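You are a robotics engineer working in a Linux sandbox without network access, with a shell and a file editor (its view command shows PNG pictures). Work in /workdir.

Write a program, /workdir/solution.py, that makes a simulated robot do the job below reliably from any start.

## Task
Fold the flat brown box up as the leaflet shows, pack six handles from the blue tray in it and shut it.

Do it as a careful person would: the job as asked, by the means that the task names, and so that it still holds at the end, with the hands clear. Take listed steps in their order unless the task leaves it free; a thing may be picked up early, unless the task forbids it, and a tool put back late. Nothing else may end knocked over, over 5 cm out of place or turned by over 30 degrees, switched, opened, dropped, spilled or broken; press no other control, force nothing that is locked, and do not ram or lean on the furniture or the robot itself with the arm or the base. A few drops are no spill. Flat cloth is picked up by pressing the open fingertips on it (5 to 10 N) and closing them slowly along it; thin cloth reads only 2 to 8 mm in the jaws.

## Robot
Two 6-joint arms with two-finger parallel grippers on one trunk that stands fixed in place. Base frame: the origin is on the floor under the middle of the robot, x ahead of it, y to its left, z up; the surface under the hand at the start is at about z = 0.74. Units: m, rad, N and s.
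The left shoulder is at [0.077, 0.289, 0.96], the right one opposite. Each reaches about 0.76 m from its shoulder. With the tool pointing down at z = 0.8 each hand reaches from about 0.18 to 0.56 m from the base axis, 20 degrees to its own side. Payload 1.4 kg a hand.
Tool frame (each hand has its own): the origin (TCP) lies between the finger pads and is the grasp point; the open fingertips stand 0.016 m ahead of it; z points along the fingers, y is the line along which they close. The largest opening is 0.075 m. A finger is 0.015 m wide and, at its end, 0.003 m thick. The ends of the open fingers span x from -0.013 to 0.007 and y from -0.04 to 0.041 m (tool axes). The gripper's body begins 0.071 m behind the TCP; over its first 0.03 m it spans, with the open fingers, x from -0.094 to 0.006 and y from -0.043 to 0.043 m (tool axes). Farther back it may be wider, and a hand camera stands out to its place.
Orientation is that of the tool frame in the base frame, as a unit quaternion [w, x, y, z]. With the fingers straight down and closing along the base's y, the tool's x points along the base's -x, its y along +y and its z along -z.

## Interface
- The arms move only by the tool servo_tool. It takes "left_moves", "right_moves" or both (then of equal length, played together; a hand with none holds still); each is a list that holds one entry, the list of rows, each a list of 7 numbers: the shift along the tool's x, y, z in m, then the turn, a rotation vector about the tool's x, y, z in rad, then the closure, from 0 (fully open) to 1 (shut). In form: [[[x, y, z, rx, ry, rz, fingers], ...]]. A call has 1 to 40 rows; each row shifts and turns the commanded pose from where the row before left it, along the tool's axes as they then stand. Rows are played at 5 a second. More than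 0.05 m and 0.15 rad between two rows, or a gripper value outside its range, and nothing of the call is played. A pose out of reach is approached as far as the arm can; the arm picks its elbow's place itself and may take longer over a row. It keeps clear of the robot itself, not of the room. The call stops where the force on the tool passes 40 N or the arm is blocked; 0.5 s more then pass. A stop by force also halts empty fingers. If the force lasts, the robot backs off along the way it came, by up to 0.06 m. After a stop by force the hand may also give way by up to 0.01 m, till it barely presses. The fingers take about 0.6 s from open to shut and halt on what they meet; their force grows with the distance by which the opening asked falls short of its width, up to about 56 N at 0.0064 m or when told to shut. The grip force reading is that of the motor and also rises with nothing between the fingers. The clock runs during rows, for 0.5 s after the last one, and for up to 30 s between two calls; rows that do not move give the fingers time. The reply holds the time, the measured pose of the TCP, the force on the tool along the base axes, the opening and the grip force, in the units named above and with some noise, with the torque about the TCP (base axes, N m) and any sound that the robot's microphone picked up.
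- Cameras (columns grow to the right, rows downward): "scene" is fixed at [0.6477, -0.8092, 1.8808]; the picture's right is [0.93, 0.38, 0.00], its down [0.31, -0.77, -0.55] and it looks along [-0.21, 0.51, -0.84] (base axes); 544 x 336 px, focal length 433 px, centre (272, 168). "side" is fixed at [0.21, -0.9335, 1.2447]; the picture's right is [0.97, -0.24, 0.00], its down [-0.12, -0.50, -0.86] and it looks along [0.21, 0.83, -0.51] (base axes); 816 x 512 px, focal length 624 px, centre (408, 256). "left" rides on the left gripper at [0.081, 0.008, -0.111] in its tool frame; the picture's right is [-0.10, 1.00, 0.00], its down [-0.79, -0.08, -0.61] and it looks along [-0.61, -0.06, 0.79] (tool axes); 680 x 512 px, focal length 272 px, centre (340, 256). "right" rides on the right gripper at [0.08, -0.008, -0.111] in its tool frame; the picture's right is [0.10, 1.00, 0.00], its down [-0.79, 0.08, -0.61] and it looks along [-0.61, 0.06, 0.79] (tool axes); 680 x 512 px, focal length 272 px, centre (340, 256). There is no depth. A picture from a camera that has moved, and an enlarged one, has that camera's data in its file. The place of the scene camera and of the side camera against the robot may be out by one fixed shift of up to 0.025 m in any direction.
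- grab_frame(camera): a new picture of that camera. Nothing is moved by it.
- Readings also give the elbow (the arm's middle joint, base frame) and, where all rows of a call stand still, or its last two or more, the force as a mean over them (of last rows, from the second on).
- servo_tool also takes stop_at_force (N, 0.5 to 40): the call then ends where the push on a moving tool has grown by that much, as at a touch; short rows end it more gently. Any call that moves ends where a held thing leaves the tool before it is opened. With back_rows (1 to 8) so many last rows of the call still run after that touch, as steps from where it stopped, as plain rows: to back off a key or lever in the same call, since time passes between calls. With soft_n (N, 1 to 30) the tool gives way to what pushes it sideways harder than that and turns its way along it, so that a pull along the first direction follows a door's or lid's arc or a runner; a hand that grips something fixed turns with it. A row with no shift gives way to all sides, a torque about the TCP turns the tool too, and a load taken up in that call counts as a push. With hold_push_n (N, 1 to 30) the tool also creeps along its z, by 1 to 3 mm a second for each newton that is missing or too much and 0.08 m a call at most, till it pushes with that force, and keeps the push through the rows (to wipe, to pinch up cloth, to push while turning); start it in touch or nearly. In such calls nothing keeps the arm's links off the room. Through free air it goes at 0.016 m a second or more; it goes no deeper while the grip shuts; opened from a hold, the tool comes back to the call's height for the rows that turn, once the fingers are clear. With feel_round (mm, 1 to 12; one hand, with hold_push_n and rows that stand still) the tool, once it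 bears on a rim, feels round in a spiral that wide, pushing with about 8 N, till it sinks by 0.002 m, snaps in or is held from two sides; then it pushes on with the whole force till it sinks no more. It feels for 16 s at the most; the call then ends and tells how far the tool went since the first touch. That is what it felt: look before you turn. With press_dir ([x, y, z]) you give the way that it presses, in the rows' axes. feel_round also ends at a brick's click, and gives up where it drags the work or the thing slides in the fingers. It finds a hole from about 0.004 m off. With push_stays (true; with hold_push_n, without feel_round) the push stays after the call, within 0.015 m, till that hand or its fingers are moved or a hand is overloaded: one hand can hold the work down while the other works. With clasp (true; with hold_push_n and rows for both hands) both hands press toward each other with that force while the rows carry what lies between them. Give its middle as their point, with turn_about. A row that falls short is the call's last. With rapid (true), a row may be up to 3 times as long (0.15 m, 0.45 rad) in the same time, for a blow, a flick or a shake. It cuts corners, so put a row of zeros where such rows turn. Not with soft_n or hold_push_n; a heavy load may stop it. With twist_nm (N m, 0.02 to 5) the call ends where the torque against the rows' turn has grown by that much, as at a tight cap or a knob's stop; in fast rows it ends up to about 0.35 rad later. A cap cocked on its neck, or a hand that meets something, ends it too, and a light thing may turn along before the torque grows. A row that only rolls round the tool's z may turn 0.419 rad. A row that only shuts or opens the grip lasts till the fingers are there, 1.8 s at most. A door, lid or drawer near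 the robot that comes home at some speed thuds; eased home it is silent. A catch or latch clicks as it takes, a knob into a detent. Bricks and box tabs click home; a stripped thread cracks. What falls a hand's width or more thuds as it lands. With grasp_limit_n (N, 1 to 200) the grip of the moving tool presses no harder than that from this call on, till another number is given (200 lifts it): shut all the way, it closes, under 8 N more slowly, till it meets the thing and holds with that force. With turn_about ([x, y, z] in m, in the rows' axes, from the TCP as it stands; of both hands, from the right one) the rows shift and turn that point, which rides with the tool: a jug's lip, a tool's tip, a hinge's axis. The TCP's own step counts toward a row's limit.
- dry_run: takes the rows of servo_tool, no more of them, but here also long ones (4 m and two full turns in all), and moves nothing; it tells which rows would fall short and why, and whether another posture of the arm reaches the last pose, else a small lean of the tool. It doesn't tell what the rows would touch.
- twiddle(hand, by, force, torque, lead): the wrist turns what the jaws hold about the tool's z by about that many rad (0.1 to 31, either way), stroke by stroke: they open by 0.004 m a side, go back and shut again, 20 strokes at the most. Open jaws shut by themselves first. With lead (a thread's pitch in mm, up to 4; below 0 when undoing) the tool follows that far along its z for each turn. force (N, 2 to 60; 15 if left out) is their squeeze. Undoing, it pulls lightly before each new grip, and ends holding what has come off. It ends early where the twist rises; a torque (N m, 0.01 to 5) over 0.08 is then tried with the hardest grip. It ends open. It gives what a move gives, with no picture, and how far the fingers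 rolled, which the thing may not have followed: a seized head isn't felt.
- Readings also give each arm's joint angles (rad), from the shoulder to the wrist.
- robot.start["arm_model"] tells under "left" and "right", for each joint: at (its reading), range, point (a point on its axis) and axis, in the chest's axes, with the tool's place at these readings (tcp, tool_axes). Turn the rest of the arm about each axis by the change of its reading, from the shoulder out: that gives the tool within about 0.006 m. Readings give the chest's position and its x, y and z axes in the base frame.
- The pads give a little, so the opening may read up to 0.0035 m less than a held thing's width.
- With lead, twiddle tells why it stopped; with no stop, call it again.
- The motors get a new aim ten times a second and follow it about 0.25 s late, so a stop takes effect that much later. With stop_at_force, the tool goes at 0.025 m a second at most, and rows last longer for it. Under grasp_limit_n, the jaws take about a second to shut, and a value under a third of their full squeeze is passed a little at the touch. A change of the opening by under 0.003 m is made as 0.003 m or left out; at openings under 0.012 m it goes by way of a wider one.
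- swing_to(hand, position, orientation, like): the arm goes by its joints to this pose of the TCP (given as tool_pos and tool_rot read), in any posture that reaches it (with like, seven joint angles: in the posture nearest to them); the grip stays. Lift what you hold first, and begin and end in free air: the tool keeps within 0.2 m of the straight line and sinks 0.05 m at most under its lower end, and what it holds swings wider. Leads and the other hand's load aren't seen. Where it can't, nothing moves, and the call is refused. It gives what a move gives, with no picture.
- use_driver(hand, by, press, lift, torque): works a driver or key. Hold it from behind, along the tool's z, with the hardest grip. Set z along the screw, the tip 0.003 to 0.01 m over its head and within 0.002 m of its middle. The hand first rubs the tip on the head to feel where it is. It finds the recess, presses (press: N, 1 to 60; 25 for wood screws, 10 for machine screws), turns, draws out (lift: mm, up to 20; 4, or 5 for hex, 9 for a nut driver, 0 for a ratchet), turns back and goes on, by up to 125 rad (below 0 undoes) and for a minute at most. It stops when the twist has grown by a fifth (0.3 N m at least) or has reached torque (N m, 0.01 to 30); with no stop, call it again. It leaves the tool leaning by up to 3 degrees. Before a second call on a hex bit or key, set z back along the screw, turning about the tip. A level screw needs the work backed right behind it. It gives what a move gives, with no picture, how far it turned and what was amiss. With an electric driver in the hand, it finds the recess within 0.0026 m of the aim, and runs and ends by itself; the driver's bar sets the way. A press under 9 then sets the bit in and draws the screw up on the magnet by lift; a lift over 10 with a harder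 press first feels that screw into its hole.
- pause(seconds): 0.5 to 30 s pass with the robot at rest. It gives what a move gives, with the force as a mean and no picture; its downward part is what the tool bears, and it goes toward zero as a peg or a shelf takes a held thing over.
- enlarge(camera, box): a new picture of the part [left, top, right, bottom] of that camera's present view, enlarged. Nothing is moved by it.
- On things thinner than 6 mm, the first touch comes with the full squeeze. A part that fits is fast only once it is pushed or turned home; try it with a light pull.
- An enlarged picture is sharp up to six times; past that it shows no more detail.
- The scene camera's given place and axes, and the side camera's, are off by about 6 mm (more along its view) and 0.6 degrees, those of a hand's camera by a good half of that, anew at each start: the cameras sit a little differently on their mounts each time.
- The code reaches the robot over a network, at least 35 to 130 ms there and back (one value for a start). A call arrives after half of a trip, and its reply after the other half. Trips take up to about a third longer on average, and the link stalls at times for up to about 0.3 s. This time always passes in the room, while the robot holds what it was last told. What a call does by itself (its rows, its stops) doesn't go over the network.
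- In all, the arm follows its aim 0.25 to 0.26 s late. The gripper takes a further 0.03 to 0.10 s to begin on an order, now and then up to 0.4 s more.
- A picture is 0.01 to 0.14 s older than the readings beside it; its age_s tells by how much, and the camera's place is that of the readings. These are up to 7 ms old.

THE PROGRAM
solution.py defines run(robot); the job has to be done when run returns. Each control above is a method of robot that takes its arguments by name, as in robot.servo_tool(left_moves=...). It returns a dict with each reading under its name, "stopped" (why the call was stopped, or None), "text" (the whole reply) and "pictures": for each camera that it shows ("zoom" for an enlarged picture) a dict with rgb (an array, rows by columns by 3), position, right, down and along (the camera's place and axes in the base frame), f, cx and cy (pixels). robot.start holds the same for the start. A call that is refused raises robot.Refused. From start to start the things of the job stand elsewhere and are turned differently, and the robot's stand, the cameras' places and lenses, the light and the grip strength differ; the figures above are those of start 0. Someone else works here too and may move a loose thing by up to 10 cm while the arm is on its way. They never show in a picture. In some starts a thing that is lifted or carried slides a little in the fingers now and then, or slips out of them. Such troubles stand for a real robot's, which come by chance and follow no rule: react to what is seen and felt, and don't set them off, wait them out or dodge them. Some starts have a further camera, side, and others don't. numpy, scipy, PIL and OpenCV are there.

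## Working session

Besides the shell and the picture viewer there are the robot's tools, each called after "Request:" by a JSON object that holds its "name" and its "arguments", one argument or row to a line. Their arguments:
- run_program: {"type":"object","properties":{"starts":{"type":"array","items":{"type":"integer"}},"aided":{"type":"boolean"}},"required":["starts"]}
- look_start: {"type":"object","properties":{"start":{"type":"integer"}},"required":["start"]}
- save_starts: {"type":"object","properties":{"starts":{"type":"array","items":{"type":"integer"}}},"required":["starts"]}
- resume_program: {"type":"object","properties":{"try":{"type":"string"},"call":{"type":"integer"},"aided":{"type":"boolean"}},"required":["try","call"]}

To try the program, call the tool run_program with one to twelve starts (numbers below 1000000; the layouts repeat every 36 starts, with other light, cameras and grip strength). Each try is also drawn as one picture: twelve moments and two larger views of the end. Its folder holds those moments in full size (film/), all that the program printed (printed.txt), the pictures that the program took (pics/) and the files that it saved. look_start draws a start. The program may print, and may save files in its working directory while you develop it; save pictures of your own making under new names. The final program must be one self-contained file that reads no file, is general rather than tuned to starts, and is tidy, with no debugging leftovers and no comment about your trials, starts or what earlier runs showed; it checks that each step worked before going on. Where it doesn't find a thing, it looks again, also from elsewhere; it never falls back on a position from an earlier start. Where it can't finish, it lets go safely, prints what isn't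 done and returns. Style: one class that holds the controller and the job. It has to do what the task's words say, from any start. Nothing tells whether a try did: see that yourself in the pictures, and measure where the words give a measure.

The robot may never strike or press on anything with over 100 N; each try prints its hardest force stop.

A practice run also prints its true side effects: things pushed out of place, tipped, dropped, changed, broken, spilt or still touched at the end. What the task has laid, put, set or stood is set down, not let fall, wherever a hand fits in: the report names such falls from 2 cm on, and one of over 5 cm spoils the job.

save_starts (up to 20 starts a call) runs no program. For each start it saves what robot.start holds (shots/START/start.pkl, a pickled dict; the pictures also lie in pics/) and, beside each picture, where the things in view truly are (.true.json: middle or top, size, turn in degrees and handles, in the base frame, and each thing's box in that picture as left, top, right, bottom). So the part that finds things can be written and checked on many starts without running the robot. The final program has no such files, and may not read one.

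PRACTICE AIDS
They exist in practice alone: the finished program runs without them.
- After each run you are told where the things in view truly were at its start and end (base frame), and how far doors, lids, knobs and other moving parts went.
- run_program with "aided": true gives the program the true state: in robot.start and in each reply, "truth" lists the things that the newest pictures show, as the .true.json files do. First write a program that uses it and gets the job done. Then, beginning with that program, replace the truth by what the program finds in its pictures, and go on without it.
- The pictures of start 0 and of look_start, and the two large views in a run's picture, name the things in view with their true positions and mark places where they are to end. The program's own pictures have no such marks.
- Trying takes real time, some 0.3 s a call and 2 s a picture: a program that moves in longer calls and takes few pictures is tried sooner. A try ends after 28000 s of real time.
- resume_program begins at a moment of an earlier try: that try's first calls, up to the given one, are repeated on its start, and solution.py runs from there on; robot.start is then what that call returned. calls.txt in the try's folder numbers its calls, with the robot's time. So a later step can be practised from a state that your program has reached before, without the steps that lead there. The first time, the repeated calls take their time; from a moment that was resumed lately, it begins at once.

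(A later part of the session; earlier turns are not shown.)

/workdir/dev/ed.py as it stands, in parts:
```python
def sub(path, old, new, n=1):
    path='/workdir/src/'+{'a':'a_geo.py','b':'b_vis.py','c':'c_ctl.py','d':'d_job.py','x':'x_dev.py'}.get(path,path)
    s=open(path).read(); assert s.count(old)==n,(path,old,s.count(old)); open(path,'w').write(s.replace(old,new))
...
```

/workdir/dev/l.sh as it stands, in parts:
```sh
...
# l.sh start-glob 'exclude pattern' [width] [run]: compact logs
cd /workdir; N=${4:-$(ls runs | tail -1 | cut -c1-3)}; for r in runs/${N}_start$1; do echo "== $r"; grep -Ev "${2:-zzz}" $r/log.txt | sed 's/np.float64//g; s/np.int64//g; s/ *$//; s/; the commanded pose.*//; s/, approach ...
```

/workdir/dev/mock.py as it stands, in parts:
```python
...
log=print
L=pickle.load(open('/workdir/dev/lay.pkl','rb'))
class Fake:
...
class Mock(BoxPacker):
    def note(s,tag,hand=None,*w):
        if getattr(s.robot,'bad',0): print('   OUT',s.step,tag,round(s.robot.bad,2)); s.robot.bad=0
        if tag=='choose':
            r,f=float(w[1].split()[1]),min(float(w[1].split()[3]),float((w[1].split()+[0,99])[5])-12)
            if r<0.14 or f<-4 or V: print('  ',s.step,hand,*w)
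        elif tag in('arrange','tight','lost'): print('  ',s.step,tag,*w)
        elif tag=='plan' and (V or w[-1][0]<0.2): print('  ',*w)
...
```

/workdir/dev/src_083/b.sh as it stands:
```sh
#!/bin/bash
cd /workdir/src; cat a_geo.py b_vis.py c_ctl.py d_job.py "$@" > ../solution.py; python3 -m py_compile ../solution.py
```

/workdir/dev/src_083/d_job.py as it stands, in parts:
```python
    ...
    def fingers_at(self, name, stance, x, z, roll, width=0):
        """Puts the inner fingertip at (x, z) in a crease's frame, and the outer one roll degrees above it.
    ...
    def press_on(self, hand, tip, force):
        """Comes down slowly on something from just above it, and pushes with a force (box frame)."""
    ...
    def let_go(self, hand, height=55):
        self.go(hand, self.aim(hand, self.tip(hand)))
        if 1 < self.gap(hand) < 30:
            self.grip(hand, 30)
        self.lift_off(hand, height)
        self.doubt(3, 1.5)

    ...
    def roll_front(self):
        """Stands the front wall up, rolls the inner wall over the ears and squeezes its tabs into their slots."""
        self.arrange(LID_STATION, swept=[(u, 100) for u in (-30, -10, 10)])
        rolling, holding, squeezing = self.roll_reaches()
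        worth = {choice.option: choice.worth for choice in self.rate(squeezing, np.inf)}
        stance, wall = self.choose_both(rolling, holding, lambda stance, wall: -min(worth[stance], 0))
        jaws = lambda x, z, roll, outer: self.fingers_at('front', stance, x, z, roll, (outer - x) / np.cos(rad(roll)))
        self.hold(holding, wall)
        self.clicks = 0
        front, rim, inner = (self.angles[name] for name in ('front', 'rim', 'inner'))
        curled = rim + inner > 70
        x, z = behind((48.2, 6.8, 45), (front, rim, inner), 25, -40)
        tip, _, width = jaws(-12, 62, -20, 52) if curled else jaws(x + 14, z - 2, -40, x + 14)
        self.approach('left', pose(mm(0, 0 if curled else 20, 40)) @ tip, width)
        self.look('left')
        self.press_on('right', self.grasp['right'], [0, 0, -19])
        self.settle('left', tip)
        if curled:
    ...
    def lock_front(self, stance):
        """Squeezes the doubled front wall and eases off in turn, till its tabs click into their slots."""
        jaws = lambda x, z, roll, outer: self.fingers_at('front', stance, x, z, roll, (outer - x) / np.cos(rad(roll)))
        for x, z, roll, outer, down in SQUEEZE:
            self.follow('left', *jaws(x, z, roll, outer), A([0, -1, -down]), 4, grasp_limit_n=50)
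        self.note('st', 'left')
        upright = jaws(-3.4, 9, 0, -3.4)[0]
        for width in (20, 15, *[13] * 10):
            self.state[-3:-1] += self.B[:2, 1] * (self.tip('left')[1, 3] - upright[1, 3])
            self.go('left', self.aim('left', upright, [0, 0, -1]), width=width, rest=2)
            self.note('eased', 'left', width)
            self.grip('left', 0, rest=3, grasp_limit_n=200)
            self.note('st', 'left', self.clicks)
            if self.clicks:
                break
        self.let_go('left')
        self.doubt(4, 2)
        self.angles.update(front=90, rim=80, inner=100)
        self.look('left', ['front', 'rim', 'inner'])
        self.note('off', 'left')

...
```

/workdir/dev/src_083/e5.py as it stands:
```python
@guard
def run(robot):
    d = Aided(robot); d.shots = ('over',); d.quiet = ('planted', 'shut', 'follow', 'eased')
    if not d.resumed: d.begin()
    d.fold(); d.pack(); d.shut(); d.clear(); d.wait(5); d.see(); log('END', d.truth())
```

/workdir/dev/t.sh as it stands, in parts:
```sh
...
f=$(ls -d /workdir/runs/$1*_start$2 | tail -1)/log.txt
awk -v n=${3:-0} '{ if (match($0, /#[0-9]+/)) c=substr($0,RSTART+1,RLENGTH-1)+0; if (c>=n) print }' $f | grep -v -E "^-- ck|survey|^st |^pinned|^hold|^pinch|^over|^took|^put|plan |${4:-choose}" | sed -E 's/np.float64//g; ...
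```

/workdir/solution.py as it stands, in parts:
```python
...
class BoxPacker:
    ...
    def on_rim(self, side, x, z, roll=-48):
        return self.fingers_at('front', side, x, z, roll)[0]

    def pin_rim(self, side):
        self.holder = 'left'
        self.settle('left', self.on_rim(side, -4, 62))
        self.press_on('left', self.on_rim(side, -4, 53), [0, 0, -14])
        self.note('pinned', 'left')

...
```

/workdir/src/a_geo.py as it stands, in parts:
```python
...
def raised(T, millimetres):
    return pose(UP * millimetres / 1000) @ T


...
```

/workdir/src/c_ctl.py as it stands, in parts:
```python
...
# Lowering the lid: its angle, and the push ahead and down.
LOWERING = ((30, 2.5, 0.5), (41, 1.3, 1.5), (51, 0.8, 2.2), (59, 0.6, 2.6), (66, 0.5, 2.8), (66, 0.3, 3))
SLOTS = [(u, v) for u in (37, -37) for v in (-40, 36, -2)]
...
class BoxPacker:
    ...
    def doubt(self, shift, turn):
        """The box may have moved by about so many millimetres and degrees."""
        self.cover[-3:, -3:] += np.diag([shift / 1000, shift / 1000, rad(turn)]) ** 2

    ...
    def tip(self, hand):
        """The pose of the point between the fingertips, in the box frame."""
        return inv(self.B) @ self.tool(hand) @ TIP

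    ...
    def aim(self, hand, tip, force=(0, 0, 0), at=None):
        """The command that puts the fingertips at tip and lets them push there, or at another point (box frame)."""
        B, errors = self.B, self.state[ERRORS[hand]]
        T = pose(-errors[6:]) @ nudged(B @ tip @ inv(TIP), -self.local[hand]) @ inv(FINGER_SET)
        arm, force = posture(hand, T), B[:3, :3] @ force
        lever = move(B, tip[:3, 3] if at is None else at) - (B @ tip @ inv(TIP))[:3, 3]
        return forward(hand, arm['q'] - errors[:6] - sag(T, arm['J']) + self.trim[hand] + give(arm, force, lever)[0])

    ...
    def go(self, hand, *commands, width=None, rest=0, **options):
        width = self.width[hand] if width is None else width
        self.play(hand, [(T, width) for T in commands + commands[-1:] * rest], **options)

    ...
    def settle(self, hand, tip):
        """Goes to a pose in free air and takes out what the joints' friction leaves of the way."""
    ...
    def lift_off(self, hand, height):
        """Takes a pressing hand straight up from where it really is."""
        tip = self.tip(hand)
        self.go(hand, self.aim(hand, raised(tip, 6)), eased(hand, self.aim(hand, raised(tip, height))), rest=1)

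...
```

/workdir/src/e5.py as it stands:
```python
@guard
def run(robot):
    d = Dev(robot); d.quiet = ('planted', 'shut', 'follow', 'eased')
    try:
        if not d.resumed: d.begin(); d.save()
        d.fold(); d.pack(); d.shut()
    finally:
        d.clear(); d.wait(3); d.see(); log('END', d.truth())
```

```bash
cd /workdir; awk '/#262/{f=1} /#442/{print; exit} f' runs/084_start7/log.txt | sed 's/np.float64//g; s/np.int64//g' | grep -v -E "^-- ck|survey" | cut -c1-150; echo; awk '/#285/{f=1} /#329/{print; exit} f' runs/084_start5/log.txt | sed 's/np.float64//g; s/np.int64//g' | grep -v -E "^-- ck|survey" | cut -c1-150
```

```text
off     r #262 carried [ 408. -131.  -26.] [102 2 73|72 2 73] F -1 1 1 gap 30.0 g 0 box 409 -132 -25 t0 
   choose left (10, 1, -12) room 0.39 free 48 apart 33 share 1.00
   choose right ('near side', 22, 1, -20) room 0.67 free 10 apart 33 share 1.00
hold    r #267 [-89 -22 23|-91 -22 23] F -0 0 0 gap 2.0 g 54 
st      l #286 [-11 43 43|-11 79 28] F 0 1 7 gap 38.8 g 1 
st      l #295 [-10 50 16|-10 75 16] F -4 2 5 gap 25.6 g 2 
st      l #297 0 [-6 66 17|-6 74 17] F -1 1 3 gap 8.4 g 46 
st      l #299 0 [-12 69 7|-12 78 7] F -0 1 0 gap 8.4 g 54 
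st      l #301 0 [-12 69 6|-12 78 6] F 2 -1 1 gap 8.4 g 54 
st      l #303 0 [-12 69 6|-12 77 6] F 0 0 0 gap 8.4 g 54 
st      l #305 0 [-13 69 5|-13 78 5] F -0 1 -1 gap 8.4 g 54 
st      l #307 0 [-13 70 4|-13 78 4] F 1 -0 1 gap 8.4 g 54 
st      l #309 0 [-13 70 4|-14 78 4] F -0 1 -0 gap 8.4 g 54 
st      l #311 0 [-13 69 4|-13 78 4] F 1 -1 1 gap 8.4 g 54 
st      l #313 0 [-13 69 4|-13 77 4] F 1 -1 0 gap 8.4 g 54 
st      l #315 0 [-13 70 4|-13 78 4] F -2 -0 -1 gap 8.4 g 54 
st      l #317 0 [-13 69 4|-13 77 4] F 1 -1 1 gap 8.4 g 54 
st      l #319 0 [-13 69 3|-13 77 3] F -1 0 0 gap 8.4 g 54 
off     l #323 [-23 60 51|-23 91 52] F -6 1 -0 gap 30.4 g 0 box 407 -142 -26 t0 front=90 rim=70 inner=108 fs=88 ns=88 ffe=90 nfe=90
   arrange  [ 409. -145.  -26.] [ 410. -110.  -26.]
   choose right ('far side', 0, -1, 0) room 0.38 free 12
hold    r #338 [87 0 21|85 0 21] F -1 0 -0 gap 2.0 g 54 
off     r #346 carried [ 411. -109.  -26.] [101 -2 70|71 -1 71] F -4 -5 -0 gap 30.0 g 0 box 411 -109 -26 t0 fs=90
   choose left (10, 1, -12) room 0.43 free 48 apart 22 share 1.00
   choose right ('near side', 22, 1, -20) room 0.81 free 4 apart 22 share 1.00
hold    r #351 [-85 -22 23|-87 -22 23] F -0 -0 -0 gap 2.0 g 54 
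st      l #363 [-20 49 22|-21 86 9] F 0 0 0 gap 38.8 g 0 
st      l #372 [-14 51 8|-14 77 8] F -0 1 1 gap 25.8 g 0 
st      l #374 0 [-13 69 7|-13 77 7] F -1 0 0 gap 8.4 g 54 
st      l #376 0 [-13 69 6|-13 77 6] F 2 -1 0 gap 8.4 g 54 
st      l #378 0 [-13 69 6|-13 78 6] F 2 -1 1 gap 8.4 g 54 
st      l #380 0 [-13 69 6|-13 78 6] F 0 -0 0 gap 8.4 g 54 
st      l #382 0 [-14 69 4|-14 78 4] F 0 1 1 gap 8.4 g 54 
st      l #384 0 [-14 69 4|-14 77 4] F -0 -1 1 gap 8.4 g 54 
st      l #386 0 [-14 69 4|-14 77 4] F 1 -1 1 gap 8.4 g 54 
st      l #388 0 [-14 69 4|-14 78 4] F 1 -1 1 gap 8.4 g 54 
st      l #390 0 [-13 69 4|-13 78 4] F 3 -1 1 gap 8.4 g 54 
st      l #392 0 [-13 69 4|-13 77 4] F 2 -1 0 gap 8.4 g 54 
st      l #394 0 [-13 69 4|-13 77 4] F -0 -1 0 gap 8.4 g 54 
st      l #396 0 [-13 69 4|-13 77 4] F 0 0 2 gap 8.4 g 54 
off     l #400 [-19 59 51|-19 89 51] F 1 -1 0 gap 30.4 g 0 box 409 -116 -27 t0 rim=79 inner=100 nbe=90
   choose left (10, 1, -12) room 0.39 free 47 apart 21 share 1.00
   choose right ('near side', 22, 1, -20) room 0.78 free 4 apart 21 share 1.00
hold    r #415 [-86 -22 23|-88 -22 23] F 0 -1 0 gap 2.0 g 54 
st      l #427 [-22 50 18|-23 86 5] F -1 -0 -1 gap 38.8 g 0 
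st      l #436 [-13 51 10|-13 77 10] F -1 1 0 gap 25.8 g 0 
   NOTE 438 heard: click, click
st      l #438 2 [-13 70 8|-13 78 8] F -2 1 -0 gap 8.4 g 54 
off     l #442 [-14 59 56|-14 89 56] F 1 1 0 gap 30.4 g 0 box 405 -122 -27 t0 

off     r #285 carried [ 409. -111.  -27.] [-70 -0 71|-100 -1 71] F 1 3 -1 gap 30.0 g 0 box 412 -111 -27 t0 
   choose left (10, 1, -12) room 0.40 free 51 apart 26 share 1.00
   choose right ('far side', -22, -1, 20) room 0.71 free 9 apart 26 share 1.00
hold    r #290 [91 -22 21|89 -22 22] F -0 -1 -0 gap 2.0 g 56 
st      l #310 [-13 43 39|-13 79 24] F -3 1 6 gap 38.8 g 0 
st      l #319 [-11 50 16|-11 75 16] F 0 -0 6 gap 24.8 g 1 
st      l #321 0 [-7 67 17|-8 75 17] F 3 -1 3 gap 8.4 g 56 
st      l #323 0 [-9 70 11|-9 79 11] F 0 -0 2 gap 8.4 g 56 
   NOTE 325 heard: click, click
st      l #325 2 [-10 70 9|-10 78 9] F 1 0 1 gap 8.4 g 56 
off     l #329 [-21 59 55|-21 89 55] F 6 -1 -0 gap 30.4 g 0 box 410 -120 -27 t0 front=90 rim=81 inner=98 fs=89 ns=89 ffe=90 nfe=90
```

```bash
cd /workdir; for r in runs/08[03]_start* runs/07[0-9]_start*; do [ -f $r/log.txt ] && echo $r $(grep -E "^st +l #[0-9]+ [0-9] \[" $r/log.txt | awk '{printf "%s:%s ", $4, $7}' | sed 's/|[-0-9]*//g'); done | grep ":" | tail -20
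```

```text
runs/083_start0 0:8 0:8 0:8 0:6 0:7 0:7 0:7 0:7 0:5 0:6 0:6 0:8 0:5 2:5
runs/083_start19 0:18 0:10 2:8
runs/083_start3 0:14 0:7 0:7 2:6
runs/083_start5 0:6 0:5 0:5 2:5
runs/073_start11 0:14 0:4 0:3 0:3 0:3 2:2
```

```bash
cd /workdir; grep -h -o "heard: .*" runs/*/log.txt | sort | uniq -c; python3 - <<'EOF'
import sys; sys.path.insert(0,'/workdir/dev')
from ed import *
sub('d', "        for width in (20, 15, *[13] * 10):", "        for width in (20, 15, 13):")
sub('d', '''        self.let_go('left')
        self.doubt(4, 2)
''', '''        self.let_go('left', 70)
        for x in (-5, -7, -3):
            if not self.clicks:
                rim = self.fingers_at('front', stance, x, 53, -15)[0]
                self.go('left', self.aim('left', raised(rim, 22)), width=0, rest=2)
                self.settle('left', raised(rim, 12))
                self.press_on('left', rim, [0, 0, -18])
                self.note('rim', 'left', self.clicks)
                self.go('left', self.aim('left', self.tip('left')))
                self.lift_off('left', 30)
        self.go('left', self.aim('left', raised(upright, 62)), width=30, rest=1)
        self.doubt(4, 2)
''')
sub('d', '''"""Squeezes the doubled front wall and eases off in turn, till its tabs click into their slots."""''', '''"""Squeezes the doubled front wall, and then presses on its rim, till its tabs click into their slots."""''')
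sub('d', "        self.clicks = 0\n", "")
sub('d', "self.press_on('left', self.on_rim(side, -4, 53), [0, 0, -14])", "self.press_on('left', self.on_rim(side, -4, 53), [0, -3.5, -14])")
sub('c', "LOWERING = ((30, 2.5, 0.5), (41, 1.3, 1.5),", "LOWERING = ((30, 2, 1.2), (41, 1.3, 1.8),")
EOF
bash src/b.sh; timeout 300 python3 dev/mock.py "[2]"; bash src/b.sh x_dev.py e5.py; (for i in $(seq 12); do sleep 200; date; top -b -n 1 | head -13 | tail -11 | cut -c1-100; done > /tmp/top.txt 2>&1 &)
```

```text
      8 heard: click, click
2 [ 499. -175.  -13.]
   fold_side near side left ((0, 84), (-15, 32), 225) room 0.10 free 15 apart 23 share 0.71
   fold_side far side arrange [ 499. -175.  -13.] [ 410. -200.    4.]
   fold_ear near back ear arrange [ 410. -200.    4.] [ 460. -200.    2.]
   raise_front  arrange [ 460. -200.    2.] [ 410. -220.    4.]
   roll_front  arrange [ 410. -220.    4.] [ 430. -160.  -26.]
   roll_front  left (10, 1, -12) room 0.10 free 48 apart 14 share 1.00
   raise_lid  arrange [ 426. -167.  -26.] [ 430. -130.  -26.]
   fold_wing far wing right (((107, -200), -1, 30), 0, 151) room 0.16 free -5 apart 44 share 1.00
   fold_wing near wing right (((-107, -231), -1, 30), 20, 151) room 0.26 free -5 apart 40 share 1.00
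   fold_flap  right (((0, -284), -1, 66), 0, 100) room 0.16 free 15 apart -18 share 1.00
   fold_flap  left ((0, 15), (-15, 20), 180) room 0.13 free 2 apart -18 share 1.00
   [0.402 0.122 0.757 0.349] (37, -40) (np.float64(0.11215991045865381), 'left', (np.float64(0.3490658503988659), 0, 24), 36)
   calls 499 rows 3451 pics 115 77 s
```

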